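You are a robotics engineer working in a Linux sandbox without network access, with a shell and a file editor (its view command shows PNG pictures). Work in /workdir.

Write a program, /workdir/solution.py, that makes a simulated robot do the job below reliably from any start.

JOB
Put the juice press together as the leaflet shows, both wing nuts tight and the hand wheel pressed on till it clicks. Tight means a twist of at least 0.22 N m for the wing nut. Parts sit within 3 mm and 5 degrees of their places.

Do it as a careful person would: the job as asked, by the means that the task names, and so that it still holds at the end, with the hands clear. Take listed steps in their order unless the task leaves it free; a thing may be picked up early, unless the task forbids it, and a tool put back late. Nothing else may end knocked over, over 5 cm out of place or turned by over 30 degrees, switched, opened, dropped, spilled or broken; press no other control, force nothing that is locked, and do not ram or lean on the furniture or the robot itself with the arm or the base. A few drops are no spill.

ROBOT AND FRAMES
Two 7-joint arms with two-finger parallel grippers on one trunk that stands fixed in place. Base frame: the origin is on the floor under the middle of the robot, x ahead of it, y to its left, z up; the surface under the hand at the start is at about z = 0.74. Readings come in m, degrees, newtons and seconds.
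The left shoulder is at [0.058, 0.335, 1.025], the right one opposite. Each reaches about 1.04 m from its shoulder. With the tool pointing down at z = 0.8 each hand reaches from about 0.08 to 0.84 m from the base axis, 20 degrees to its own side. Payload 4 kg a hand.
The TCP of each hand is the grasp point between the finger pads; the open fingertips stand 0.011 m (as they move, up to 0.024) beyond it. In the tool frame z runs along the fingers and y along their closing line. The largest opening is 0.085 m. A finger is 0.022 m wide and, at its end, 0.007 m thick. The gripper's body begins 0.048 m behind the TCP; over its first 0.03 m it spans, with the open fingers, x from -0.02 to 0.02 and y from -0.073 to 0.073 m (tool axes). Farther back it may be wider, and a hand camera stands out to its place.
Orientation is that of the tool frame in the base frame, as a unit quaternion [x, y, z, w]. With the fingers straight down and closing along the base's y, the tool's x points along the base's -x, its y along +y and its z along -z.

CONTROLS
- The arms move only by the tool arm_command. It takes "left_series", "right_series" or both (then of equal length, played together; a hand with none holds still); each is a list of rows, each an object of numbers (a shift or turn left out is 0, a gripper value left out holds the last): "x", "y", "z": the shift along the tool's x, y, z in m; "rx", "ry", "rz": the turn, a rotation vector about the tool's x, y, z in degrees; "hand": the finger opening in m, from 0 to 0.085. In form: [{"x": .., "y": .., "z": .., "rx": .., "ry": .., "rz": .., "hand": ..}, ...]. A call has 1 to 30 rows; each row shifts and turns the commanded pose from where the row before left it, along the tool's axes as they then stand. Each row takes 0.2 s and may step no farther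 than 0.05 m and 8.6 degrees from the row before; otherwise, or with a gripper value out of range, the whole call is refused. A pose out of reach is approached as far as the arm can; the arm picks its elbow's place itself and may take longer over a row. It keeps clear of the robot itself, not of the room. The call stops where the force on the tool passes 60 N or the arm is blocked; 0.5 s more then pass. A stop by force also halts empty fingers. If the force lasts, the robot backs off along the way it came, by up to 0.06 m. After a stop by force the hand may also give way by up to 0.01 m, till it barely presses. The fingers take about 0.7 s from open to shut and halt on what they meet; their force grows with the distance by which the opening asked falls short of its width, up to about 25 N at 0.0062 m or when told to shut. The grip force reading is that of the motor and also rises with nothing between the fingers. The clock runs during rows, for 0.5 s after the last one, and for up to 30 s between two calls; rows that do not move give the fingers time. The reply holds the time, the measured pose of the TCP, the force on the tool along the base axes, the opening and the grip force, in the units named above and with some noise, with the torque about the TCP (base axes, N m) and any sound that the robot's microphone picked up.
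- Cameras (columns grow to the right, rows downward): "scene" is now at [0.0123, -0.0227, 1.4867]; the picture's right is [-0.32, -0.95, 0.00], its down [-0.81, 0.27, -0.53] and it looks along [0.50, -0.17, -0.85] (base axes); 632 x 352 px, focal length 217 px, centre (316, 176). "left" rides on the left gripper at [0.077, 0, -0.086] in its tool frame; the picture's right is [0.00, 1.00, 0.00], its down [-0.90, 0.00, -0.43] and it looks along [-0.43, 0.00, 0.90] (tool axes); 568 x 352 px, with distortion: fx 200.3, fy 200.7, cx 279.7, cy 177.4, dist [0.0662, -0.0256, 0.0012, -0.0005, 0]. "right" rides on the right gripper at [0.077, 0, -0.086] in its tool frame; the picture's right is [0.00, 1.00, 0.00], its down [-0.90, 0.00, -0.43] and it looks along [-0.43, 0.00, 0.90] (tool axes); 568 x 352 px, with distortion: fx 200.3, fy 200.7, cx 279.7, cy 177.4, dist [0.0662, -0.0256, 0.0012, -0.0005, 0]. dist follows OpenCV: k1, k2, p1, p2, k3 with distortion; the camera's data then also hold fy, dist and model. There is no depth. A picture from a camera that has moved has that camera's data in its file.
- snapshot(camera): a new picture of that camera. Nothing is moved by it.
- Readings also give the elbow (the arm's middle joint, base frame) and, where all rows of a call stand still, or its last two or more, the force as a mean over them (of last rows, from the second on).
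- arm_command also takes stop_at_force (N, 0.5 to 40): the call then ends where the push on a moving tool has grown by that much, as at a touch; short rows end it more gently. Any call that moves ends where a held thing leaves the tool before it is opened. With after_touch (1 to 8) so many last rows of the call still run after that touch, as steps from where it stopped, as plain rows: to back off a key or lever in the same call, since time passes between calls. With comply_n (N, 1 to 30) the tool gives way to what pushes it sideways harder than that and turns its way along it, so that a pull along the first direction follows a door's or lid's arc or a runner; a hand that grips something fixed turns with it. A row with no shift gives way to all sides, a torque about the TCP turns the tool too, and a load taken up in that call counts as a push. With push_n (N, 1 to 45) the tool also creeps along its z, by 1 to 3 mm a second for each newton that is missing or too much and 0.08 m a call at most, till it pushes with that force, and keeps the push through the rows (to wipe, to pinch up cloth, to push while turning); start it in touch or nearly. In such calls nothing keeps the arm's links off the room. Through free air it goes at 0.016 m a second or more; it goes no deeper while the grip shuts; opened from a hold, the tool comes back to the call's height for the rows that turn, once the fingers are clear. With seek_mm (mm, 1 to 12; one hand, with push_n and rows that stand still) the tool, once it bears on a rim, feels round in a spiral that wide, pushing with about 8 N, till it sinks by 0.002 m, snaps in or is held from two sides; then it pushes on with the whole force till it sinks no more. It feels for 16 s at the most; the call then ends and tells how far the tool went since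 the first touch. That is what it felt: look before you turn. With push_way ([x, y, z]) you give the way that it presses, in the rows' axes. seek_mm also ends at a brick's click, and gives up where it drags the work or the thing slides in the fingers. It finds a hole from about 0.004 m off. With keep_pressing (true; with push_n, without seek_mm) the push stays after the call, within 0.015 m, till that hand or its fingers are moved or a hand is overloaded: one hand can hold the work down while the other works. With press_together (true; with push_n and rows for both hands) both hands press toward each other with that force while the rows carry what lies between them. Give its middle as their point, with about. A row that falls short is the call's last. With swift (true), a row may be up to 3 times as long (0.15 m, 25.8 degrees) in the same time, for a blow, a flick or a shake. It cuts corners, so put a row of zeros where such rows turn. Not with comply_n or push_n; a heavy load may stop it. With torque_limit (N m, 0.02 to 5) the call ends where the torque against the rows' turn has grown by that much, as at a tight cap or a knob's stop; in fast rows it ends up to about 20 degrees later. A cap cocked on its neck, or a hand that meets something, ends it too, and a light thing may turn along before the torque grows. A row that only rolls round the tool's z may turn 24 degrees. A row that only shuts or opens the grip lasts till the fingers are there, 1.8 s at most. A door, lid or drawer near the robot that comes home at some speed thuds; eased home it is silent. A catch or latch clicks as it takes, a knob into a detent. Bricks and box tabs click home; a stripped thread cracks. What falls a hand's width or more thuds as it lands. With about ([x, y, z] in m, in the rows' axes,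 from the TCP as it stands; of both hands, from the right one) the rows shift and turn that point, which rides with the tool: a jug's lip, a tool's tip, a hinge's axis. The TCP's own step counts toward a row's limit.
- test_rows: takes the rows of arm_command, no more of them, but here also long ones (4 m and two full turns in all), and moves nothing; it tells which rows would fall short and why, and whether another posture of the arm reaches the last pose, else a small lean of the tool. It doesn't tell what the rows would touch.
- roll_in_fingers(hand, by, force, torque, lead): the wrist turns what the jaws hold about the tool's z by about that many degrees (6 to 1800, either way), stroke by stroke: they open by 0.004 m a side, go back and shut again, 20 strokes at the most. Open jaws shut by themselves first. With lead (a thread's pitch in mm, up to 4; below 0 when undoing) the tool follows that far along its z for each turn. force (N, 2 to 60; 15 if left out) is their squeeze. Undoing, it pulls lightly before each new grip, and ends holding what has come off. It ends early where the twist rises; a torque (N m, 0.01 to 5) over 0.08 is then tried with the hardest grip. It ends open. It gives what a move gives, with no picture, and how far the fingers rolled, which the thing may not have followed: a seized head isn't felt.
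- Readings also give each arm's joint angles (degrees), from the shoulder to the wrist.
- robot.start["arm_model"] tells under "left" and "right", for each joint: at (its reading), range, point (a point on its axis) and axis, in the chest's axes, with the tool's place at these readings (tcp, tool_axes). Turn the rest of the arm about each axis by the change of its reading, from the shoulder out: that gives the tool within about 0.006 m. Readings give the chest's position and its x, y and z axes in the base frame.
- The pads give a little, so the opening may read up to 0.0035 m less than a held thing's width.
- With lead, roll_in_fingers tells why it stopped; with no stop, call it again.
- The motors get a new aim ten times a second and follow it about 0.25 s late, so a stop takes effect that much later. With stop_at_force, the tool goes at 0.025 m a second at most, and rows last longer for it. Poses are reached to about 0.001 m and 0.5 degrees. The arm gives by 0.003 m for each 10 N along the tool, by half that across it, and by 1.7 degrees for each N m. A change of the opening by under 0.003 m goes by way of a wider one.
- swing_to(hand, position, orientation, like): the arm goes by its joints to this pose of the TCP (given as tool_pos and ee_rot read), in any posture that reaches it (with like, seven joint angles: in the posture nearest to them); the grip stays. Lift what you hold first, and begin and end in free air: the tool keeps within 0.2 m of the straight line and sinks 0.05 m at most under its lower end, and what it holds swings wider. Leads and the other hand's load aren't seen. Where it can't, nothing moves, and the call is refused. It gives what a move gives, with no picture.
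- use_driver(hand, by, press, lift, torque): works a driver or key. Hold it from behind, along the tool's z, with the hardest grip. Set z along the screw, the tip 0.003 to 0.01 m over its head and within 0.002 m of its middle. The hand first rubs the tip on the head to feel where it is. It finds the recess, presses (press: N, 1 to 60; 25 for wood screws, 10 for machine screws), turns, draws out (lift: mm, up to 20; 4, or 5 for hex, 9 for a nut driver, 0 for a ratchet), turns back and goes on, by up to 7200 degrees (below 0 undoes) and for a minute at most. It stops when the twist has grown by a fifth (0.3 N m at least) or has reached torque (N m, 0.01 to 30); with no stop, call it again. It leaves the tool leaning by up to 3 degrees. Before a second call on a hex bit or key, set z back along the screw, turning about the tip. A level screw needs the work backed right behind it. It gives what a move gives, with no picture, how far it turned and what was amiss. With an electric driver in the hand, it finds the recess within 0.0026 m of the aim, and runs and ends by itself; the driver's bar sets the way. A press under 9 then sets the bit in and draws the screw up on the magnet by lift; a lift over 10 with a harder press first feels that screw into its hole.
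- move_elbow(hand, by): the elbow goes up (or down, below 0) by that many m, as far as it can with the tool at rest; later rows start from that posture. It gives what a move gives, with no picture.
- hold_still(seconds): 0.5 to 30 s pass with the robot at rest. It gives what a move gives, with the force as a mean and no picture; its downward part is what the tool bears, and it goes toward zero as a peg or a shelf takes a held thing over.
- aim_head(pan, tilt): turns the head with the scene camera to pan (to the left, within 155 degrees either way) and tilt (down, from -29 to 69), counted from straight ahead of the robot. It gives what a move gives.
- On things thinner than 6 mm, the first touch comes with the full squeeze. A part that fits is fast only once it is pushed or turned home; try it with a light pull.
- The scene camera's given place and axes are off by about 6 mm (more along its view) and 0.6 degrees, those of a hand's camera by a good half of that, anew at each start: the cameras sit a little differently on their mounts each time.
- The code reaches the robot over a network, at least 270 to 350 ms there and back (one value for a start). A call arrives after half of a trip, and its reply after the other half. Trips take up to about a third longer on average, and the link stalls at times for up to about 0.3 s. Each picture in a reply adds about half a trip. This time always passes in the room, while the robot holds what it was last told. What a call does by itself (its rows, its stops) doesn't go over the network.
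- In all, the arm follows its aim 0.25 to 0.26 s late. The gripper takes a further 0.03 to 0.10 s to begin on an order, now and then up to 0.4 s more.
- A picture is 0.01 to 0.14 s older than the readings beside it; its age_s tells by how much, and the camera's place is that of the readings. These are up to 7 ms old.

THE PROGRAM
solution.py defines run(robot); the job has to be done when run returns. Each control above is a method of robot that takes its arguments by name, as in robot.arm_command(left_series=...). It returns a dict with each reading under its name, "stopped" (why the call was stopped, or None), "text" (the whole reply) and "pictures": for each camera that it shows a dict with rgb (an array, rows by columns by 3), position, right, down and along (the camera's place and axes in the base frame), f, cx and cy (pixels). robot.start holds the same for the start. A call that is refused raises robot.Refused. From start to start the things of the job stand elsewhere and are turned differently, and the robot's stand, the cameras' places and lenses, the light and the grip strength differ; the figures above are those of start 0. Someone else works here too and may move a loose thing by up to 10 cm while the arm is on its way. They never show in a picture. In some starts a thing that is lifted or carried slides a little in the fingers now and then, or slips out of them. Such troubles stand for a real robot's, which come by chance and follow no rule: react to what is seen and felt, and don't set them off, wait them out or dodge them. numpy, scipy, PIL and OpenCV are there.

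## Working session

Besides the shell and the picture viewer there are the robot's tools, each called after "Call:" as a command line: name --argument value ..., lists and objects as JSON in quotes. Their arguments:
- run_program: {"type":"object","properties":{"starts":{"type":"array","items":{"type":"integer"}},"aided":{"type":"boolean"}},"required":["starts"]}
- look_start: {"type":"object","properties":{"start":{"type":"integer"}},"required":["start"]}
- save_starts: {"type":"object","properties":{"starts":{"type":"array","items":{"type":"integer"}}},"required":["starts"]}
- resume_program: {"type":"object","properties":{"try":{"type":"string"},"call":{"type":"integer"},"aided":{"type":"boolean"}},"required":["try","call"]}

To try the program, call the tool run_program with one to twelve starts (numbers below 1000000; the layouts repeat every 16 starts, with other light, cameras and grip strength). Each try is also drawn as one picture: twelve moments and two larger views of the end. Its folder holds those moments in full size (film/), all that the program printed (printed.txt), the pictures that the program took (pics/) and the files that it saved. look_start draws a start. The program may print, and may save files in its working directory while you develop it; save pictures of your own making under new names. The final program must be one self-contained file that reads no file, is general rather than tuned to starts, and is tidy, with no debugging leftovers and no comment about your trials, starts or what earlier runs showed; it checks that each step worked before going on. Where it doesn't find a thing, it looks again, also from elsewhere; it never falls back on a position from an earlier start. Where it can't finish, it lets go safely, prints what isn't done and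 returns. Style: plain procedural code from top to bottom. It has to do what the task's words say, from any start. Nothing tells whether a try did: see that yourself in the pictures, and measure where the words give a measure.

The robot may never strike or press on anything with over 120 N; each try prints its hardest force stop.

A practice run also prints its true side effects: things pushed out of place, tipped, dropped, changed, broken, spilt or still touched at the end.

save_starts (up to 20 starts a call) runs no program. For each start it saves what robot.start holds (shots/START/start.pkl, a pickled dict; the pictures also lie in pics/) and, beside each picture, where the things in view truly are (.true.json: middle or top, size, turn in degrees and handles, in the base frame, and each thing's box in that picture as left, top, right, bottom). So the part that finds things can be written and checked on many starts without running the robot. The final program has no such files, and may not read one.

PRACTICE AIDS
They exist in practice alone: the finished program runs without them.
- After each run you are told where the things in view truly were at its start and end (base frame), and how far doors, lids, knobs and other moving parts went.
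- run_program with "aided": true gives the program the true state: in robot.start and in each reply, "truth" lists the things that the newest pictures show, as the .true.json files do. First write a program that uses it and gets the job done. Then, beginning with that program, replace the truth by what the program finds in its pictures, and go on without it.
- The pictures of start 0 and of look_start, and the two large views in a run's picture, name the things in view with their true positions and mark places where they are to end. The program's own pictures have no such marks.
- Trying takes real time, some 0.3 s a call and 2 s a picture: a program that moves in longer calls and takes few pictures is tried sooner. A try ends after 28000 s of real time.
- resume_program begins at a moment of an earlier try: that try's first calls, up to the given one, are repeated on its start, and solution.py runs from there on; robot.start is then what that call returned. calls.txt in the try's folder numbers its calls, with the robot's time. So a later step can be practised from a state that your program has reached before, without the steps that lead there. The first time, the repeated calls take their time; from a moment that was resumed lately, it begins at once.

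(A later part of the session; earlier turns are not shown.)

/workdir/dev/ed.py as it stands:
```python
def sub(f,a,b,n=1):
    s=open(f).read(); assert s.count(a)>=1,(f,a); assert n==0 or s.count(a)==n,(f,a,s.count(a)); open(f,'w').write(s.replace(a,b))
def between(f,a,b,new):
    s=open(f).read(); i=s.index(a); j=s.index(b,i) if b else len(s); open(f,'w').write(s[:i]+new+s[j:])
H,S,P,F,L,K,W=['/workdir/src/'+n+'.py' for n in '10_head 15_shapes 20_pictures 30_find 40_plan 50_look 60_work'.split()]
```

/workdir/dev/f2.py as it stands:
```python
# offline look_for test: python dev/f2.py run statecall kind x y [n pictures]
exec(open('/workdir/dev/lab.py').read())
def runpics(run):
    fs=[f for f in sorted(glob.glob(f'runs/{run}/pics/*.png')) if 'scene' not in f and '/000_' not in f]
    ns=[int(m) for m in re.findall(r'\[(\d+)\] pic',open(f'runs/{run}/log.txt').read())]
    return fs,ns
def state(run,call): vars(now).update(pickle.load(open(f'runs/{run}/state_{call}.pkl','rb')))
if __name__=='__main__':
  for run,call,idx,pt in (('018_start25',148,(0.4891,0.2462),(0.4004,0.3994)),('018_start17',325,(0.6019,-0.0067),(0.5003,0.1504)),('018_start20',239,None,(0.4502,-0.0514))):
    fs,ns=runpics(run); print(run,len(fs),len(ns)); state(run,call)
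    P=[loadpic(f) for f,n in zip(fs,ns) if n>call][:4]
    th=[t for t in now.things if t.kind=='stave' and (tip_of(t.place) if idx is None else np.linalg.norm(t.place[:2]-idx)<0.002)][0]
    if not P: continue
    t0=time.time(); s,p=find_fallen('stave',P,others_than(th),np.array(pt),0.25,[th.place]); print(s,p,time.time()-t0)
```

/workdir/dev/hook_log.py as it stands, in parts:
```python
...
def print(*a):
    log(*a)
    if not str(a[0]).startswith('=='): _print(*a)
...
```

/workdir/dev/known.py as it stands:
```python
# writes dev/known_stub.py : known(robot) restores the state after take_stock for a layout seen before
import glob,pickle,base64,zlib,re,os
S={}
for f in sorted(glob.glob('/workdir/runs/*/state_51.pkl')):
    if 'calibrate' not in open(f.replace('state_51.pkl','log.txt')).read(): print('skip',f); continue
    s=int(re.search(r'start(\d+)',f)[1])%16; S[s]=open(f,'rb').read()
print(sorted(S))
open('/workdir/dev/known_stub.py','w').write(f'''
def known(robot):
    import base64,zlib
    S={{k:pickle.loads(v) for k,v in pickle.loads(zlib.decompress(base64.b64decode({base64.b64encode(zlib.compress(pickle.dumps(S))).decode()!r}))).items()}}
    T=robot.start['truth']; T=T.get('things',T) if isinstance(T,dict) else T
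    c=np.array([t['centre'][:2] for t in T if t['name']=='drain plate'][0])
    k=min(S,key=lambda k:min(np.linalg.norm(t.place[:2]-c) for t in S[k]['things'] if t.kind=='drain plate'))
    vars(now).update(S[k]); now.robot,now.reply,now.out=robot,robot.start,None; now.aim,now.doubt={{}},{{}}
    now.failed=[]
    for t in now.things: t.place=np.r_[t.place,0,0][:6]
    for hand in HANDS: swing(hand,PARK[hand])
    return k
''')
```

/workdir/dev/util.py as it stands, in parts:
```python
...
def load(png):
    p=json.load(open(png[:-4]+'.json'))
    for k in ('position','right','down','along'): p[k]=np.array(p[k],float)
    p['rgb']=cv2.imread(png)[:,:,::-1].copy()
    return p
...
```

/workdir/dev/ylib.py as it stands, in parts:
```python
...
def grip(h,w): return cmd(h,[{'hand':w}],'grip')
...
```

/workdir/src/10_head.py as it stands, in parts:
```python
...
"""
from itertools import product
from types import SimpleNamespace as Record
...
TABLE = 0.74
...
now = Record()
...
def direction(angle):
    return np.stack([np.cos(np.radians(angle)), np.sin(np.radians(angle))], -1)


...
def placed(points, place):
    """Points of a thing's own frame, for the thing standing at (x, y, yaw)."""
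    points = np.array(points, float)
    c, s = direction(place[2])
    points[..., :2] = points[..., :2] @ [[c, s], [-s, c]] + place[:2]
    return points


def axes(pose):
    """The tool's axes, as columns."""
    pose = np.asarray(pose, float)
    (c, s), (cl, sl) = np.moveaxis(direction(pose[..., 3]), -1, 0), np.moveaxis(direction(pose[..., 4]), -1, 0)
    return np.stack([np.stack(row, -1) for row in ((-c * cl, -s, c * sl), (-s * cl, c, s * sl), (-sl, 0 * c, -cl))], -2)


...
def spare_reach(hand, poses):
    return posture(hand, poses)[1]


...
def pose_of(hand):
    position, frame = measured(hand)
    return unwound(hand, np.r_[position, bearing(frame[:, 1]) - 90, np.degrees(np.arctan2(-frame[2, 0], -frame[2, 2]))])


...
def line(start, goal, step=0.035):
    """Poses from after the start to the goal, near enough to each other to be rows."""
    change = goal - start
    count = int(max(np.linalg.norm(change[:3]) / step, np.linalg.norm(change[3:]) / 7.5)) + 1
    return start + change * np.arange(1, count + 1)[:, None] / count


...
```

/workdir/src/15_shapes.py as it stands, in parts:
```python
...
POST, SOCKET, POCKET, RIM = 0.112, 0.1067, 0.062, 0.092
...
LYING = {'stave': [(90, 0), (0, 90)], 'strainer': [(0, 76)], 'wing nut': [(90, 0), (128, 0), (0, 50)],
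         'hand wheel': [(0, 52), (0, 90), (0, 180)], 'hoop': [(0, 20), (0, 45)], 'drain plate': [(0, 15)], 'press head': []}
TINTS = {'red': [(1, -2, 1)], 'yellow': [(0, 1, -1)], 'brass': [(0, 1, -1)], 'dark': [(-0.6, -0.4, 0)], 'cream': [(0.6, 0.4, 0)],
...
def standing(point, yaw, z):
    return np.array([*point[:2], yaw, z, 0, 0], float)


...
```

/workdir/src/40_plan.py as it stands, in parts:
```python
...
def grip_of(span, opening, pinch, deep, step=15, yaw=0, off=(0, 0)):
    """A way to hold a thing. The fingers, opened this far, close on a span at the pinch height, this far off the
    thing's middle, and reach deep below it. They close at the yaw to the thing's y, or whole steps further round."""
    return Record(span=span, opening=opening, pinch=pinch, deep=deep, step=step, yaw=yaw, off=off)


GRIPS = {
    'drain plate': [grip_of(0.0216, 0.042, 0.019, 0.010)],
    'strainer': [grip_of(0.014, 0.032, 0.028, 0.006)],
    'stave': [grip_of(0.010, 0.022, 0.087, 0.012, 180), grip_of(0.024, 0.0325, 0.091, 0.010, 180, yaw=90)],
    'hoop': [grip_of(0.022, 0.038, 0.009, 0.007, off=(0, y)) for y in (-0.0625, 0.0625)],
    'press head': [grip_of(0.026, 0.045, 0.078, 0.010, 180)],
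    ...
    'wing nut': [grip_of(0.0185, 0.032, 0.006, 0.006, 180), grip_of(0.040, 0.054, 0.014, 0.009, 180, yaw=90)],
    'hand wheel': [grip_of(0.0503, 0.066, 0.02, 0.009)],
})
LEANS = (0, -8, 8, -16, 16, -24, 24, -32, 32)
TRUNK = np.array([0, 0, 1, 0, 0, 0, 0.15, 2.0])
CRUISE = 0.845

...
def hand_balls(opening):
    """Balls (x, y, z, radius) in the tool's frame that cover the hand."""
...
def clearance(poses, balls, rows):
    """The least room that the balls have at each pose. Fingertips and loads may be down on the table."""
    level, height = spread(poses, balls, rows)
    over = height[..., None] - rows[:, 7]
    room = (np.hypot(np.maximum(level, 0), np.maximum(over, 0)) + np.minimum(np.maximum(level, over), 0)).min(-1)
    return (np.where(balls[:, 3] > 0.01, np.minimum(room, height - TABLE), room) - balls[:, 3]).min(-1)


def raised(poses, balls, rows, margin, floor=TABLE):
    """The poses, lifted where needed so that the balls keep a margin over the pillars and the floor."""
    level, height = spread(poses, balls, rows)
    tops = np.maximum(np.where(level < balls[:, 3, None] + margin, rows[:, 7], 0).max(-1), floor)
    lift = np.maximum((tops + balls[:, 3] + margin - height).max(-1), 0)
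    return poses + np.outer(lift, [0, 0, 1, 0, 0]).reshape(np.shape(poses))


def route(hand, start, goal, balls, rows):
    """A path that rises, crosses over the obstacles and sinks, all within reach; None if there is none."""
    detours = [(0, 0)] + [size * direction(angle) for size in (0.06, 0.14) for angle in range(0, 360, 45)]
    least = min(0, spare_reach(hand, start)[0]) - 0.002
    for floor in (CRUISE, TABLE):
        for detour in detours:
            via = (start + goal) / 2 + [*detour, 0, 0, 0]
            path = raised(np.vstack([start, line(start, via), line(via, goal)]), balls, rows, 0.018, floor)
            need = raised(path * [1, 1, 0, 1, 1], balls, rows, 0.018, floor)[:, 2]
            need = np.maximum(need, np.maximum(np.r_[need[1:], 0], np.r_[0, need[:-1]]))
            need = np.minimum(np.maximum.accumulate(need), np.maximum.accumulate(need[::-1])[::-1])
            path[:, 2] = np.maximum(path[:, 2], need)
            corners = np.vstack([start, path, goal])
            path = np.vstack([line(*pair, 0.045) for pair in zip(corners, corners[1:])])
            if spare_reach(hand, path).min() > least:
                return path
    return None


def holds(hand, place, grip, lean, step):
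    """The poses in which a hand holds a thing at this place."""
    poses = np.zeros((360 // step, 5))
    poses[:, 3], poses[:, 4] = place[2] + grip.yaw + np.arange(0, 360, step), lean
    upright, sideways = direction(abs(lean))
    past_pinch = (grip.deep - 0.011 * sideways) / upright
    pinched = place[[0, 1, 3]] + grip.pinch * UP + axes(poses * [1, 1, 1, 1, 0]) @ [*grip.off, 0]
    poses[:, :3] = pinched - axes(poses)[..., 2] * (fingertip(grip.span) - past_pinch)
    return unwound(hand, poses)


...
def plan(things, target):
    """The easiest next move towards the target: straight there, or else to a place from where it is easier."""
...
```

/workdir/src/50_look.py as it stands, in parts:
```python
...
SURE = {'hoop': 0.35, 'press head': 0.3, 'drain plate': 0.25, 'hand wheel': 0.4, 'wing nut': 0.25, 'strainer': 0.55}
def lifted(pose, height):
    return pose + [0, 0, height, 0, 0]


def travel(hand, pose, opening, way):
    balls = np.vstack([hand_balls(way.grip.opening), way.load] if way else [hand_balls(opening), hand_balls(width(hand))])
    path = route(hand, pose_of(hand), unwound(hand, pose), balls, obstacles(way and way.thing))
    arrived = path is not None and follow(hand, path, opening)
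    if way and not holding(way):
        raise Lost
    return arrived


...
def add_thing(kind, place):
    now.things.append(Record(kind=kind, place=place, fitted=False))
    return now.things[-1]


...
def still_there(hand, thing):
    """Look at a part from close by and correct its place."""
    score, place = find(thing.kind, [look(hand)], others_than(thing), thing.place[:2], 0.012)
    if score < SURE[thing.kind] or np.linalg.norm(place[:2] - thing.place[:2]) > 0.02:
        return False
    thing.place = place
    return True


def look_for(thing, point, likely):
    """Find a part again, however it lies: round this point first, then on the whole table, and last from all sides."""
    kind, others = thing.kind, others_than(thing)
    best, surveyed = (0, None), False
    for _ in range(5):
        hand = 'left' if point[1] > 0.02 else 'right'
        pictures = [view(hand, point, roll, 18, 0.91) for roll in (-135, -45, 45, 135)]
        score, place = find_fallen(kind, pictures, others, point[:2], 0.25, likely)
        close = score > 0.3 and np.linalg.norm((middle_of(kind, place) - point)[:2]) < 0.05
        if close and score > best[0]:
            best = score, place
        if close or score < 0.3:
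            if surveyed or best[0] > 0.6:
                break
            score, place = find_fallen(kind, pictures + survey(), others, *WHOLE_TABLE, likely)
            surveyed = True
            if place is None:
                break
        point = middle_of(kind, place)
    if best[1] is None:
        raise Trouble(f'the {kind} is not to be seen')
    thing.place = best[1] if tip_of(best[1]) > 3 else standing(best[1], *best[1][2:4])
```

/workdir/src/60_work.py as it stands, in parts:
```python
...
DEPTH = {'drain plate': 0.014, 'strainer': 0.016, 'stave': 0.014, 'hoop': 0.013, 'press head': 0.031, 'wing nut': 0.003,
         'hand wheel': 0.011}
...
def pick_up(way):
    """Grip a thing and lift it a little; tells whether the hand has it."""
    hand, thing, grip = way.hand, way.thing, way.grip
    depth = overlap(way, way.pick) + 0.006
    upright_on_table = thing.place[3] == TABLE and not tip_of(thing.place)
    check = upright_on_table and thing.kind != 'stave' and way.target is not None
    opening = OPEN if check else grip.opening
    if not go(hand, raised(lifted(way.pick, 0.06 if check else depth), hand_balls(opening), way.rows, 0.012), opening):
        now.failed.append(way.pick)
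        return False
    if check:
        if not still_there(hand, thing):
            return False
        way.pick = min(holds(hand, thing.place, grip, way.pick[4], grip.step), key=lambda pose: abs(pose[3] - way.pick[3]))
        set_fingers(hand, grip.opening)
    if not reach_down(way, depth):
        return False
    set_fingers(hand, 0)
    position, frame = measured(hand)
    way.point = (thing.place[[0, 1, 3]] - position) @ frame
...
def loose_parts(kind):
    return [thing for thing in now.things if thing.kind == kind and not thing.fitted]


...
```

View /workdir/pics/a.png

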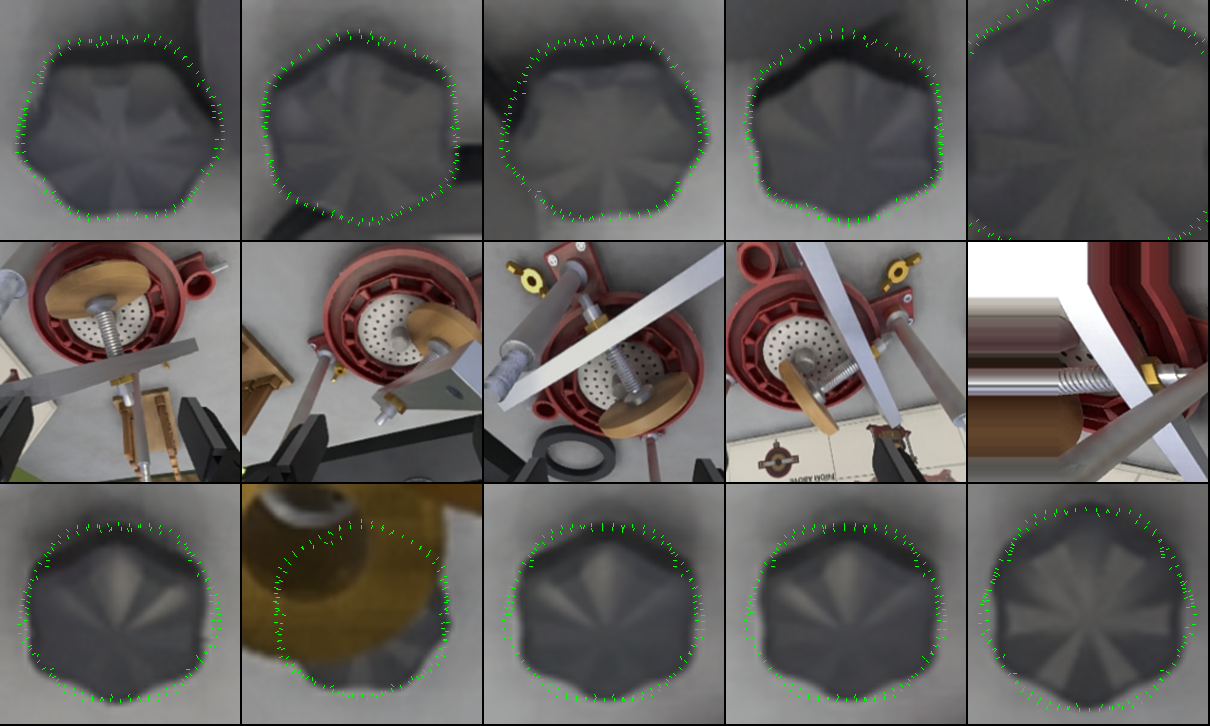

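```bash
cd /workdir; cat > /tmp/e.py <<'E'
exec(open('/workdir/dev/ed.py').read())
between(L,"def route(","def holds(",'''def routes(hand, start, goal, balls, rows, floor):
    """Paths that rise where they must, cross over the obstacles and the floor and sink again, all within reach."""
    least = min(0, spare_reach(hand, start)[0]) - 0.002
    for detour in [(0, 0)] + [size * direction(angle) for size in (0.06, 0.14) for angle in range(0, 360, 45)]:
        via = (start + goal) / 2 + [*detour, 0, 0, 0]
        path = np.vstack([start, line(start, via), line(via, goal)])
        need = raised(path * [1, 1, 0, 1, 1], balls, rows, 0.018, floor)[:, 2]
        need = np.maximum(need, np.maximum(np.r_[need[1:], 0], np.r_[0, need[:-1]]))
        need = np.minimum(np.maximum.accumulate(need), np.maximum.accumulate(need[::-1])[::-1])
        path[:, 2] = np.maximum(path[:, 2] if floor > LOW else min(start[2], goal[2]), need)
        corners = np.vstack([start, path, goal])
        path = np.vstack([line(*pair, 0.045) for pair in zip(corners, corners[1:]) if abs(pair[1] - pair[0]).max() > 1e-6] or [goal])
        if spare_reach(hand, path).min() > least:
            yield path


def route(hand, start, goal, balls, rows):
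    """A path for the hand, well above the table if it can reach that; None if there is none."""
    return next(chain.from_iterable(routes(hand, start, goal, balls, rows, floor) for floor in (CRUISE, LOW)), None)


def low_route(hand, start, goal, balls, rows):
    """The path on which a load stays lowest, so that it would not fall far; None if there is none."""
    def height_by_length(path):
        return np.linalg.norm(np.diff(path[:, :3], axis=0), axis=1) @ (path[1:, 2] - TABLE)

    return min(routes(hand, start, goal, balls, rows, LOW), key=height_by_length, default=None)


''')
sub(L,"CRUISE = 0.845","CRUISE, LOW = 0.845, 0.745")
sub(H,"from itertools import product","from itertools import chain, product")
sub(K,"    path = route(hand, pose_of(hand)","    path = (low_route if way else route)(hand, pose_of(hand)")
sub(K,"    if score < SURE[thing.kind] or np.linalg","    if score < 0.25 or np.linalg")
sub(K,"now.things.append(Record(kind=kind, place=place, fitted=False))","now.things.append(Record(kind=kind, place=place, fitted=False, just_seen=False))")
sub(K,"standing(best[1], *best[1][2:4])\n","standing(best[1], *best[1][2:4])\n    thing.just_seen = True\n")
sub(W,"""    check = upright_on_table and thing.kind != 'stave' and way.target is not None
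""","""    check = upright_on_table and thing.kind != 'stave' and way.target is not None
    just_seen, thing.just_seen = thing.just_seen, False
""")
sub(W,"if not still_there(hand, thing):","if not still_there(hand, thing) and not just_seen:")
sub(S,"'press head': []}","'press head': [(80, 0), (112, 0), (0, 41)]}")
sub(L,"    'hand wheel': [grip_of(0.0503, 0.066, 0.02, 0.009)],\n","    'hand wheel': [grip_of(0.0503, 0.066, 0.02, 0.009)],\n    'press head': [*GRIPS['press head'], grip_of(0.013, 0.035, 0.045, 0.009, 180, yaw=90)],\n")
sub('/workdir/dev/known.py',"t.place=np.r_[t.place,0,0][:6]","t.place=np.r_[t.place,0,0][:6]; t.just_seen=False")
E
python /tmp/e.py; cat > dev/f7.py <<'E'
__name__='x'
exec(open('/workdir/dev/f2.py').read())
for run in sys.argv[1:]:
  state(run,51); print(run)
  steps=[('drain plate', 0, 0, 0, 0.028), ('strainer', -SOCKET, 0, 0, 0.022),*(('stave', *POCKET * direction(angle), angle + 90, 0.028) for angle in (-90, 90, -60, -120, -30, -150, 0, 180, 30, 150, 60, 120)),('hoop', 0, 0, 0, 0.115), ('press head', 0, 0, 90, 0.100),*(('wing nut', 0, side, 0, 0.192) for side in (-POST, POST)),('hand wheel', 0, 0, 0, 0.205)]
  for kind,x,y,yaw,h in steps:
    tg=standing(placed((x, y), now.base.place), now.base.place[2] + yaw, TABLE + h); now.failed=[]
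    for _ in range(3):
        w=plan(loose_parts(kind),tg)
        balls=np.vstack([hand_balls(w.grip.opening),w.load]); a=lifted(w.pick,0.02); b=raised(lifted(w.put,DEPTH[kind]+0.018),np.vstack([hand_balls(w.grip.span),w.load]),w.rows,0.012)
        o=kind[:8].ljust(9)
        for f in (route,low_route):
            t0=time.time(); p=f(w.hand,a,b,balls,w.rows)
            if p is None: o+=' NONE'; continue
            ds=np.linalg.norm(np.diff(p[:,:3],axis=0),axis=1); hz=p[1:,2]+(w.load[:,:3]@axes(w.pick)[2]).min()-TABLE
            o+=f' | n{len(p)} len {ds.sum():.2f} mean h {ds@hz/ds.sum():.3f} max {hz.max():.3f} room {clearance(p[1:-2],balls,w.rows).min():.3f} {time.time()-t0:.1f}s'
        print(o); w.thing.place=w.target
        if w.target is tg: w.thing.fitted=True; break
E
python dev/f7.py 018_start25 018_start26
```

```text
018_start25
drain pl  | n19 len 0.58 mean h 0.151 max 0.214 room 0.018 0.0s | n15 len 0.43 mean h 0.046 max 0.060 room 0.018 0.1s
strainer  | n21 len 0.63 mean h 0.118 max 0.130 room 0.018 0.0s | n21 len 0.60 mean h 0.077 max 0.101 room 0.019 0.1s
stave     | n20 len 0.53 mean h 0.149 max 0.214 room 0.016 0.0s | n16 len 0.39 mean h 0.090 max 0.130 room 0.016 0.1s
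stave     | n21 len 0.55 mean h 0.122 max 0.131 room 0.016 0.1s | n21 len 0.55 mean h 0.122 max 0.131 room 0.016 0.1s
stave     | n18 len 0.56 mean h 0.160 max 0.214 room 0.016 0.0s | n17 len 0.46 mean h 0.133 max 0.146 room 0.016 0.1s
stave     | n24 len 0.52 mean h 0.155 max 0.214 room 0.016 0.0s | n22 len 0.43 mean h 0.130 max 0.146 room 0.016 0.1s
stave     | n17 len 0.47 mean h 0.161 max 0.214 room 0.018 0.0s | n15 len 0.40 mean h 0.101 max 0.146 room 0.021 0.0s
stave     | n16 len 0.47 mean h 0.168 max 0.214 room 0.016 0.0s | n15 len 0.39 mean h 0.130 max 0.146 room 0.016 0.0s
stave     | n12 len 0.28 mean h 0.125 max 0.146 room 0.030 0.0s | n11 len 0.27 mean h 0.109 max 0.146 room 0.025 0.0s
stave     | n16 len 0.48 mean h 0.163 max 0.214 room 0.016 0.0s | n15 len 0.39 mean h 0.133 max 0.146 room 0.016 0.0s
stave     | n14 len 0.37 mean h 0.130 max 0.146 room 0.016 0.0s | n14 len 0.37 mean h 0.130 max 0.146 room 0.016 0.0s
stave     | n16 len 0.41 mean h 0.125 max 0.146 room 0.021 0.0s | n14 len 0.39 mean h 0.087 max 0.146 room 0.018 0.0s
stave     | n16 len 0.49 mean h 0.155 max 0.214 room 0.016 0.0s | n17 len 0.39 mean h 0.131 max 0.146 room 0.016 0.0s
stave     | n23 len 0.55 mean h 0.152 max 0.214 room 0.018 0.0s | n19 len 0.45 mean h 0.075 max 0.146 room 0.018 0.1s
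hoop      | n17 len 0.46 mean h 0.169 max 0.214 room 0.018 0.0s | n15 len 0.43 mean h 0.098 max 0.146 room 0.018 0.1s
press he  | n30 len 0.57 mean h 0.164 max 0.214 room 0.018 0.0s | n28 len 0.55 mean h 0.112 max 0.164 room 0.018 0.3s
wing nut  | n14 len 0.26 mean h 0.091 max 0.123 room 0.038 0.0s | n11 len 0.17 mean h 0.053 max 0.079 room 0.031 0.0s
wing nut  | n16 len 0.25 mean h 0.161 max 0.214 room 0.018 0.0s | n15 len 0.25 mean h 0.161 max 0.214 room 0.018 0.0s
wing nut  | n16 len 0.22 mean h 0.086 max 0.123 room 0.027 0.0s | n13 len 0.12 mean h 0.055 max 0.079 room 0.027 0.0s
wing nut  | n22 len 0.25 mean h 0.159 max 0.214 room 0.018 0.0s | n22 len 0.26 mean h 0.150 max 0.214 room 0.018 0.1s
hand whe  | n19 len 0.55 mean h 0.170 max 0.234 room 0.019 0.0s | n21 len 0.56 mean h 0.112 max 0.234 room 0.018 0.0s
018_start26
drain pl  | n19 len 0.59 mean h 0.151 max 0.214 room 0.018 0.0s | n15 len 0.44 mean h 0.049 max 0.060 room 0.018 0.0s
strainer  | n19 len 0.60 mean h 0.115 max 0.123 room 0.029 0.0s | n18 len 0.51 mean h 0.035 max 0.059 room 0.021 0.0s
stave     | n17 len 0.34 mean h 0.114 max 0.131 room 0.016 0.0s | n16 len 0.31 mean h 0.099 max 0.130 room 0.016 0.0s
stave     | n17 len 0.28 mean h 0.114 max 0.132 room 0.016 0.0s | n17 len 0.29 mean h 0.085 max 0.130 room 0.016 0.0s
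stave     | n16 len 0.48 mean h 0.164 max 0.214 room 0.016 0.0s | n15 len 0.40 mean h 0.130 max 0.146 room 0.016 0.0s
stave     | n24 len 0.47 mean h 0.164 max 0.214 room 0.016 0.0s | n22 len 0.37 mean h 0.136 max 0.146 room 0.016 0.1s
stave     | n12 len 0.28 mean h 0.133 max 0.146 room 0.026 0.0s | n11 len 0.26 mean h 0.114 max 0.146 room 0.021 0.0s
stave     | n17 len 0.50 mean h 0.162 max 0.214 room 0.016 0.0s | n15 len 0.41 mean h 0.130 max 0.146 room 0.016 0.0s
stave     | n16 len 0.41 mean h 0.129 max 0.146 room 0.026 0.0s | n14 len 0.39 mean h 0.091 max 0.146 room 0.018 0.0s
stave     | n14 len 0.38 mean h 0.133 max 0.146 room 0.016 0.0s | n14 len 0.38 mean h 0.133 max 0.146 room 0.016 0.0s
stave     | n25 len 0.26 mean h 0.084 max 0.146 room 0.018 0.1s | n25 len 0.26 mean h 0.080 max 0.146 room 0.018 0.1s
stave     | n14 len 0.38 mean h 0.132 max 0.146 room 0.016 0.0s | n14 len 0.37 mean h 0.130 max 0.146 room 0.016 0.0s
stave     | n9 len 0.22 mean h 0.099 max 0.130 room 0.016 0.0s | n8 len 0.20 mean h 0.086 max 0.130 room 0.016 0.0s
stave     | n24 len 0.43 mean h 0.156 max 0.214 room 0.019 0.0s | n21 len 0.34 mean h 0.079 max 0.146 room 0.018 0.1s
stave     | n22 len 0.52 mean h 0.146 max 0.214 room 0.020 0.0s | n20 len 0.44 mean h 0.069 max 0.146 room 0.018 0.0s
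hoop      | n14 len 0.42 mean h 0.179 max 0.214 room 0.018 0.0s | n13 len 0.35 mean h 0.148 max 0.173 room 0.018 0.0s
press he  | n9 len 0.21 mean h 0.140 max 0.149 room 0.008 0.0s | n10 len 0.22 mean h 0.140 max 0.149 room 0.008 0.1s
wing nut  | n17 len 0.43 mean h 0.182 max 0.234 room 0.020 0.0s | n17 len 0.43 mean h 0.156 max 0.214 room 0.019 0.0s
wing nut  | n21 len 0.61 mean h 0.169 max 0.234 room 0.021 0.0s | n21 len 0.65 mean h 0.090 max 0.214 room 0.020 0.0s
hand whe  | n19 len 0.51 mean h 0.175 max 0.234 room 0.018 0.0s | n20 len 0.59 mean h 0.106 max 0.234 room 0.027 0.0s
```

```bash
cd /workdir && python dev/known.py >/dev/null 2>&1; dev/mk.sh && wc -l src/*.py solution.py && cat src/10_head.py src/15_shapes.py src/20_pictures.py
```

```text
   176 src/10_head.py
   126 src/15_shapes.py
    59 src/20_pictures.py
   281 src/30_find.py
   261 src/40_plan.py
   144 src/50_look.py
   317 src/60_work.py
  1425 solution.py
  2789 total
"""Put the juice press together: drain plate, strainer, staves, hoop, head, wing nuts, hand wheel.

Lengths are in m and angles in degrees. A hand pose is (x, y, z, yaw, lean): the closing line of the
fingers stays level, and the tool leans about it.
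"""
from itertools import chain, product
from types import SimpleNamespace as Record

import cv2
import numpy as np
from scipy.ndimage import map_coordinates
from scipy.optimize import least_squares, linear_sum_assignment
from scipy.spatial.transform import Rotation

HANDS = ('right', 'left')
SHOULDER = {'left': np.array([0.058, 0.335, 1.025]), 'right': np.array([0.058, -0.335, 1.025])}
PARK = {'left': np.array([0.30, 0.50, 1.12, 210, 0]), 'right': np.array([0.30, -0.55, 1.12, 150, 0])}
UPPER_ARM, FOREARM, WRIST = 0.4208, 0.3143, 0.309
CAMERA_PLACE = np.array([0.077, 0, -0.086])
ROW = ('x', 'y', 'z', 'rx', 'ry', 'rz')
OPEN = 0.085
TABLE = 0.74
UP = np.array([0.0, 0.0, 1.0])

now = Record()


class Trouble(Exception):
    """A step cannot be finished."""


class Lost(Exception):
    """The part has left the fingers, has turned in them or cannot be carried on."""


# ---------------------------------------------------------------- geometry

def wrap(angle, period=360):
    return (angle + period / 2) % period - period / 2


def direction(angle):
    return np.stack([np.cos(np.radians(angle)), np.sin(np.radians(angle))], -1)


def bearing(vector):
    return np.degrees(np.arctan2(vector[..., 1], vector[..., 0]))


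def placed(points, place):
    """Points of a thing's own frame, for the thing standing at (x, y, yaw)."""
    points = np.array(points, float)
    c, s = direction(place[2])
    points[..., :2] = points[..., :2] @ [[c, s], [-s, c]] + place[:2]
    return points


def axes(pose):
    """The tool's axes, as columns."""
    pose = np.asarray(pose, float)
    (c, s), (cl, sl) = np.moveaxis(direction(pose[..., 3]), -1, 0), np.moveaxis(direction(pose[..., 4]), -1, 0)
    return np.stack([np.stack(row, -1) for row in ((-c * cl, -s, c * sl), (-s * cl, c, s * sl), (-sl, 0 * c, -cl))], -2)


def shoulder_to_wrist(hand, pose):
    return pose[..., :3] - WRIST * axes(pose)[..., 2] - SHOULDER[hand]


def unwound(hand, pose):
    """The same pose, with the yaw counted so that it lies within the wrist's range of roll."""
    pose = np.array(pose, float)
    natural = bearing(shoulder_to_wrist(hand, pose)) + 180
    pose[..., 3] = natural + wrap(pose[..., 3] - natural)
    return pose


def posture(hand, poses):
    """Joint angles with the elbow up, and how much reach the arm has to spare there."""
    poses = np.atleast_2d(poses)
    wrist = shoulder_to_wrist(hand, poses)
    span = np.linalg.norm(wrist, axis=1)
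    j4 = np.arccos(np.clip((span ** 2 - UPPER_ARM ** 2 - FOREARM ** 2) / (2 * UPPER_ARM * FOREARM), -1, 1))
    j2 = np.arccos(wrist[:, 2] / span) - np.arctan2(FOREARM * np.sin(j4), UPPER_ARM + FOREARM * np.cos(j4))
    j1, j2, j4 = bearing(wrist), np.degrees(j2), np.degrees(j4)
    forearm = Rotation.from_euler('ZY', np.c_[j1, j2 + j4], degrees=True)
    j5, j6, j7 = (forearm.inv() * Rotation.from_matrix(axes(poses))).as_euler('ZYZ', degrees=True).T
    j7 = wrap(j7 + 180)
    side = 1 if hand == 'right' else -1
    joints = np.c_[side * j1, j2, 0 * j1, j4, -side * j5, j6, -side * j7]
    angles_spare = np.min([142 - j4, 115 - j6, j6 - 8, 160 - abs(j7), 162 - abs(poses[:, 3] - j1 - 180)], axis=0)
    return joints, np.minimum(UPPER_ARM + FOREARM - 0.008 - span, 0.003 * angles_spare)


def spare_reach(hand, poses):
    return posture(hand, poses)[1]


# ---------------------------------------------------------------- moving the arms

def measured(hand):
    position = np.add(now.reply[hand + '_tool_pos'], [*now.mount[hand][6:], 0])
    return position, Rotation.from_quat(now.reply[hand + '_ee_rot']).as_matrix()


def pose_of(hand):
    position, frame = measured(hand)
    return unwound(hand, np.r_[position, bearing(frame[:, 1]) - 90, np.degrees(np.arctan2(-frame[2, 0], -frame[2, 2]))])


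def width(hand):
    return now.reply[hand + '_gripper_width']


def play(hand, rows, **options):
    """Send rows to one arm; tells why it stopped early, if it did. Rows count from the commanded pose, which no
    reading gives: it is reckoned from the rows and drawn towards the measured pose."""
    rows = [{key: float(value) for key, value in row.items()} for row in rows]
    now.reply = now.robot.arm_command(**{hand + '_series': rows}, **options)
    position, frame = now.aim[hand]
    for row in rows:
        step = [row.get(key, 0) for key in ROW]
        position, frame = position + frame @ step[:3], frame @ Rotation.from_rotvec(step[3:], degrees=True).as_matrix()
    reached, reached_frame = measured(hand)
    lag, twist = reached - position, Rotation.from_matrix(frame.T @ reached_frame).as_rotvec()
    if now.reply['stopped'] or 'push_n' in options or np.linalg.norm(lag) > 0.01:
        now.aim[hand], now.doubt[hand] = (reached, reached_frame), 0.8
    elif any(key in ROW for row in rows for key in row):
        doubt = now.doubt[hand]
        now.aim[hand] = position + doubt * lag, frame @ Rotation.from_rotvec(doubt * twist).as_matrix()
        now.doubt[hand] = max(doubt / (1 + doubt), 0.2)
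    return now.reply['stopped']


def set_fingers(hand, opening):
    play(hand, [{'hand': opening}])


def shift(hand, step, **options):
    """Move straight by a step given in base axes."""
    count = int(np.linalg.norm(step) / 0.045) + 1
    return play(hand, [dict(zip(ROW, now.aim[hand][1].T @ step / count))] * count, **options)


def follow(hand, path, opening=None, **options):
    """Move through the poses of a path, a row each; tells whether the hand got to its end.
    The fingers open wider only once they are up."""
    path = np.array(path)
    position, frame = now.aim[hand]
    rows = []
    for pose, next_frame in zip(path, axes(path)):
        step = np.r_[frame.T @ (pose[:3] - position), Rotation.from_matrix(frame.T @ next_frame).as_rotvec(degrees=True)]
        parts = int(max(np.linalg.norm(step[:3]) / 0.0495, np.linalg.norm(step[3:]) / 8.5)) + 1
        rows += [dict(zip(ROW, step / parts)) for _ in range(parts)]
        position, frame = pose[:3], next_frame
    if opening is not None:
        summit = np.argmax(path[:, 2] > path[:, 2].max() - 0.005)
        rows[summit if opening > width(hand) else 0]['hand'] = opening
    for first in range(0, len(rows), 30):
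        if play(hand, rows[first:first + 30], **options):
            return False
    return np.linalg.norm(measured(hand)[0] - position) < 0.02


def line(start, goal, step=0.035):
    """Poses from after the start to the goal, near enough to each other to be rows."""
    change = goal - start
    count = int(max(np.linalg.norm(change[:3]) / step, np.linalg.norm(change[3:]) / 7.5)) + 1
    return start + change * np.arange(1, count + 1)[:, None] / count


def swing(hand, pose):
    """Go by the joints into the elbow-up posture at this pose."""
    now.reply = now.robot.swing_to(hand=hand, position=pose[:3].tolist(), like=posture(hand, pose)[0][0].tolist(),
                                   orientation=Rotation.from_matrix(axes(pose)).as_quat().tolist())
    now.aim[hand], now.doubt[hand] = measured(hand), 0.5


# ---------------------------------------------------------------- the things
# A thing's place is (x, y, yaw, height of its underside, tip about its x, tip about its y). It is made of
# solids, each a rounded box: (x, y, half length, half width, radius, foot, top). A radius below 0 makes a hole.
# The "patch" solids show the thing's colour at its "level"; they and the "marks" have outlines that
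# can be fitted; "others" hide these; the "bulk" is what stands in the hand's way. Turned by its
# "period" a thing looks the same; 0 means round.

def disc(radius, foot, top, x=0.0, y=0.0):
    return x, y, 0, 0, radius, foot, top


def box(half_x, half_y, foot, top, x=0.0, y=0.0):
    return x, y, half_x, half_y, 0, foot, top


def shape_of(colour, level, patch, marks=(), others=(), bulk=None, period=0, tint=None):
    return Record(colour=colour, level=level, patch=patch, seen=[*patch, *marks], others=list(others), period=period,
                  bulk=bulk or [solid for solid in (*patch, *marks, *others) if solid[4] >= 0], tint=tint or colour)


POST, SOCKET, POCKET, RIM = 0.112, 0.1067, 0.062, 0.092
SLOTS = [(0.04 * column - 0.1, 0.07 * row - 0.035) for row in range(2) for column in range(6)]
BOARD = box(0.1243, 0.0546, 0, 0.0106)
SLOT_WALLS = [box(0.116, 0.009, 0.012, 0.026, 0, y) for y in (-0.035, 0.035)]
FEET = [box(0.0217, 0.1343, 0, 0.011), box(0.036, 0.0193, 0, 0.016, -0.086), disc(0.017, 0.012, 0.0378, -SOCKET)]
POSTS = [box(0.015, 0.005, 0.012, 0.024, -0.135)] + [
    solid for y in (-POST, POST) for solid in (disc(0.012, 0.012, 0.034, 0, y), disc(0.008, 0.034, 0.196, 0, y))]
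SHAPES = {
    'base': shape_of('red', 0.03, [disc(RIM, 0.0205, 0.0387), *FEET], others=[disc(0.072, 0.02, 0.042), *POSTS], period=360,
                     bulk=[disc(RIM, 0.0205, 0.028), *FEET, *POSTS,
                           *(disc(0.02, 0.0205, 0.041, *0.072 * direction(angle)) for angle in range(0, 360, 15))]),
    'rack': shape_of('yellow', 0.010, [BOARD], others=SLOT_WALLS, period=180),
    'full rack': shape_of('yellow', 0.010, [BOARD], [box(0.0114, 0.0045, 0.012, 0.1086, x, y) for x, y in SLOTS],
                          SLOT_WALLS, period=180),
    'leaflet': shape_of('white', 0.008, [box(0.012, 0.21, 0, 0.04, 0.012)], period=360, others=[
        box(0.075 - 0.0125 * k, 0.22, 0, 0.043 * (k + 1), 0.085 + 0.0125 * k) for k in range(6)]),
    'drain plate': shape_of('cream', 0.004, [disc(0.0503, 0, 0.0044)], others=[disc(0.011, 0.004, 0.030)]),
    'strainer': shape_of('dark', 0.027, [disc(0.0068, 0.0194, 0.0307)],
                         bulk=[disc(0.011, 0, 0.016), disc(0.015, 0.016, 0.018), disc(0.007, 0.018, 0.034)]),
    'fallen strainer': shape_of('dark', 0.02, [disc(0.0068, 0.019, 0.033)], [disc(0.0108, 0, 0.016), disc(0.0148, 0.016, 0.019)],
                                tint='any'),
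    'stave': shape_of('oak', 0.095, [box(0.0118, 0.0048, 0.002, 0.098)], period=180, bulk=[box(0.012, 0.005, 0, 0.1)]),
    'flat stave': shape_of('oak', 0.009, [box(0.05, 0.012, 0, 0.01)], period=180),
    'stave on edge': shape_of('oak', 0.022, [box(0.05, 0.005, 0, 0.024)], period=180),
    'hoop': shape_of('dark', 0.012, [disc(0.0735, -0.001, 0.0157), disc(-0.0516, -0.001, 0.0135)]),
    'press head': shape_of('yellow', 0.010, [disc(0.049, 0, 0.0124)], period=180, tint='any', marks=[
        box(0.1275, 0.0127, 0.0685, 0.086), disc(-0.0047, 0.086, 0.086, POST), disc(-0.0047, 0.086, 0.086, -POST)],
        others=[disc(0.012, 0.012, 0.116)]),
    'wing nut': shape_of('brass', 0.010, [disc(0.0092, 0, 0.0103), disc(-0.0038, 0.0103, 0.0103)], period=180, marks=[
        box(0.0036, 0.002, 0.0074, 0.0186, x) for x in (-0.0156, 0.0156)], others=[box(0.013, 0.002, 0.004, 0.013)],
        bulk=[disc(0.0092, 0, 0.0103), box(0.021, 0.002, 0.008, 0.019)]),
    'hand wheel': shape_of('dark', 0.020, [disc(0.0243, 0.0136, 0.0243)], period=60, marks=[disc(0.015, 0, 0.014)] + [
        disc(0.0105, 0.0136, 0.0243, *0.0155 * direction(angle)) for angle in range(0, 360, 60)],
        bulk=[disc(0.015, 0, 0.014), disc(0.026, 0.014, 0.026)]),
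}
LYING = {'stave': [(90, 0), (0, 90)], 'strainer': [(0, 76)], 'wing nut': [(90, 0), (128, 0), (0, 50)],
         'hand wheel': [(0, 52), (0, 90), (0, 180)], 'hoop': [(0, 20), (0, 45)], 'drain plate': [(0, 15)], 'press head': [(80, 0), (112, 0), (0, 41)]}
TINTS = {'red': [(1, -2, 1)], 'yellow': [(0, 1, -1)], 'brass': [(0, 1, -1)], 'dark': [(-0.6, -0.4, 0)], 'cream': [(0.6, 0.4, 0)],
         'oak': [(0, 1, -1), (0.6, 0, -0.6)], 'any': [(0.3, 0.4, 0.3), (-0.3, -0.4, -0.3), (0, 1, -1)]}


def outline(solid):
    """Corners of a solid, counterclockwise; those of a hole clockwise."""
    x, y, half_x, half_y, radius = solid[:5]
    if radius:
        return abs(radius) * direction(np.sign(radius) * np.arange(0, 360, 7.5)) + [x, y]
    return np.array([[1, 1], [-1, 1], [-1, -1], [1, -1]]) * [half_x, half_y] + [x, y]


def corners_of(solid):
    return np.vstack([np.insert(outline(solid), 2, z, 1) for z in solid[5:]])


def top_of(kind):
    return max(solid[6] for solid in SHAPES[kind].bulk)


def standing(point, yaw, z):
    return np.array([*point[:2], yaw, z, 0, 0], float)


def attitude(place):
    """A thing's own axes, as columns."""
    return cv2.Rodrigues(np.radians(place[2]) * UP)[0] @ cv2.Rodrigues(np.radians([*place[4:], 0]))[0]


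def in_room(points, place):
    return points @ attitude(place).T + place[[0, 1, 3]]


def hull_of(kind, place):
    """Points all over a thing."""
    return in_room(np.vstack([np.insert(resampled(outline(solid), 0.012), 2, z, 1) for solid in SHAPES[kind].bulk
                              for z in np.linspace(*solid[5:], int((solid[6] - solid[5]) / 0.03) + 2)]), place)


def middle_of(kind, place):
    return in_room(top_of(kind) / 2 * UP, place)


def tip_of(place):
    return abs(wrap(np.hypot(*place[4:])))


def tipped(kind, spot, yaw, tip):
    """The place of a thing that is tipped, turned and laid with its patch over a spot."""
    place = np.array([0, 0, yaw, 0, *tip], float)
    place[:2] = spot[:2] - in_room(np.mean(SHAPES[kind].patch[0][5:]) * UP, place)[:2]
    place[3] = spot[3] - in_room(np.vstack([corners_of(solid) for solid in SHAPES[kind].bulk]), place)[:, 2].min()
    return place


def pillars(things):
    """The solids of things as rows of (x, y, cos, sin, half length, half width, radius, top)."""
    rows = [(*placed(solid[:2], thing.place), *direction(thing.place[2]), *solid[2:5], solid[6] + thing.place[3])
            for thing in things for solid in SHAPES[thing.kind].bulk]
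    return np.array(rows).reshape(-1, 8)


def beside(points, rows):
    """Level distance from each point to each pillar."""
    x, y = points[..., 0, None] - rows[:, 0], points[..., 1, None] - rows[:, 1]
    along, across = abs(x * rows[:, 2] + y * rows[:, 3]) - rows[:, 4], abs(y * rows[:, 2] - x * rows[:, 3]) - rows[:, 5]
    return np.hypot(np.maximum(along, 0), np.maximum(across, 0)) + np.minimum(np.maximum(along, across), 0) - rows[:, 6]


# ---------------------------------------------------------------- pictures

def lens(picture, x, y):
    k1, k2, p1, p2, k3 = picture.distortion
    r2 = np.minimum(x * x + y * y, 3.2)
    gain = 1 + r2 * (k1 + r2 * (k2 + r2 * k3))
    return (picture.fx * (x * gain + 2 * p1 * x * y + p2 * (r2 + 2 * x * x)) + picture.cx,
            picture.fy * (y * gain + 2 * p2 * x * y + p1 * (r2 + 2 * y * y)) + picture.cy)


def camera_of(picture, mount=None):
    """Place and axes of the camera, corrected for its shift and turn on the mount and for the arm's offset."""
    mount = now.mount[picture.hand] if mount is None else mount
    return (picture.position + picture.frame @ mount[:3] + [*mount[6:], 0],
            picture.frame @ Rotation.from_rotvec(mount[3:6], degrees=True).as_matrix())


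def project(picture, points, mount=None):
    """Pixels of points, and whether each lies in the picture, clear of the fingers."""
    position, frame = camera_of(picture, mount)
    x, y, depth = np.moveaxis((points - position) @ frame, -1, 0)
    x, y = x / np.maximum(depth, 0.01), y / np.maximum(depth, 0.01)
    u, v = lens(picture, x, y)
    rows, columns = picture.rgb.shape[:2]
    hidden = (y > 0.52) | (y > 0.13) & (abs(x) > 3.65 * picture.opening) & (y > 0.5 * abs(x) - 0.16)
    return np.stack([u, v], -1), (depth > 0.01) & (u > 3) & (v > 3) & (u < columns - 4) & (v < rows - 4) & ~hidden


def ground(centre, reach, cell, z):
    """A level grid of points."""
    x, y = (np.arange(-r, r + cell / 2, cell) + c for c, r in zip(centre, np.broadcast_to(reach, 2)))
    return np.stack(np.meshgrid(x, y, [z], indexing='ij'), -1)[:, :, 0]


def from_above(picture, grid):
    """The picture's colours at the points of a grid, and where it shows them."""
    pixels, shown = project(picture, grid)
    return cv2.remap(picture.rgb, pixels.astype(np.float32), None, cv2.INTER_LINEAR), shown


def prepared(hand, data, opening):
    """A camera's picture with its colours scaled so that the grey table reads 1."""
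    picture = Record(hand=hand, rgb=data['rgb'].astype(np.float32), position=np.array(data['position']),
                     frame=np.c_[data['right'], data['down'], data['along']], cx=data['cx'], cy=data['cy'],
                     fx=data['f'], fy=data.get('fy', data['f']), distortion=data.get('dist', np.zeros(5)),
                     opening=opening, tinted={})
    colours, shown = from_above(picture, ground(picture.position, 0.9 * (picture.position[2] - TABLE), 0.004, TABLE))
    colours = colours[shown & (colours.max(-1) < 1.4 * colours.min(-1))]
    if len(colours) > 100:
        brightness = colours.mean(1)
        now.grey[hand] = np.median(colours[brightness > 0.6 * np.percentile(brightness, 90)], axis=0)
    picture.rgb /= now.grey[hand]
    return picture


def look(hand):
    return prepared(hand, now.robot.snapshot(camera=hand)['pictures'][hand], width(hand))
```

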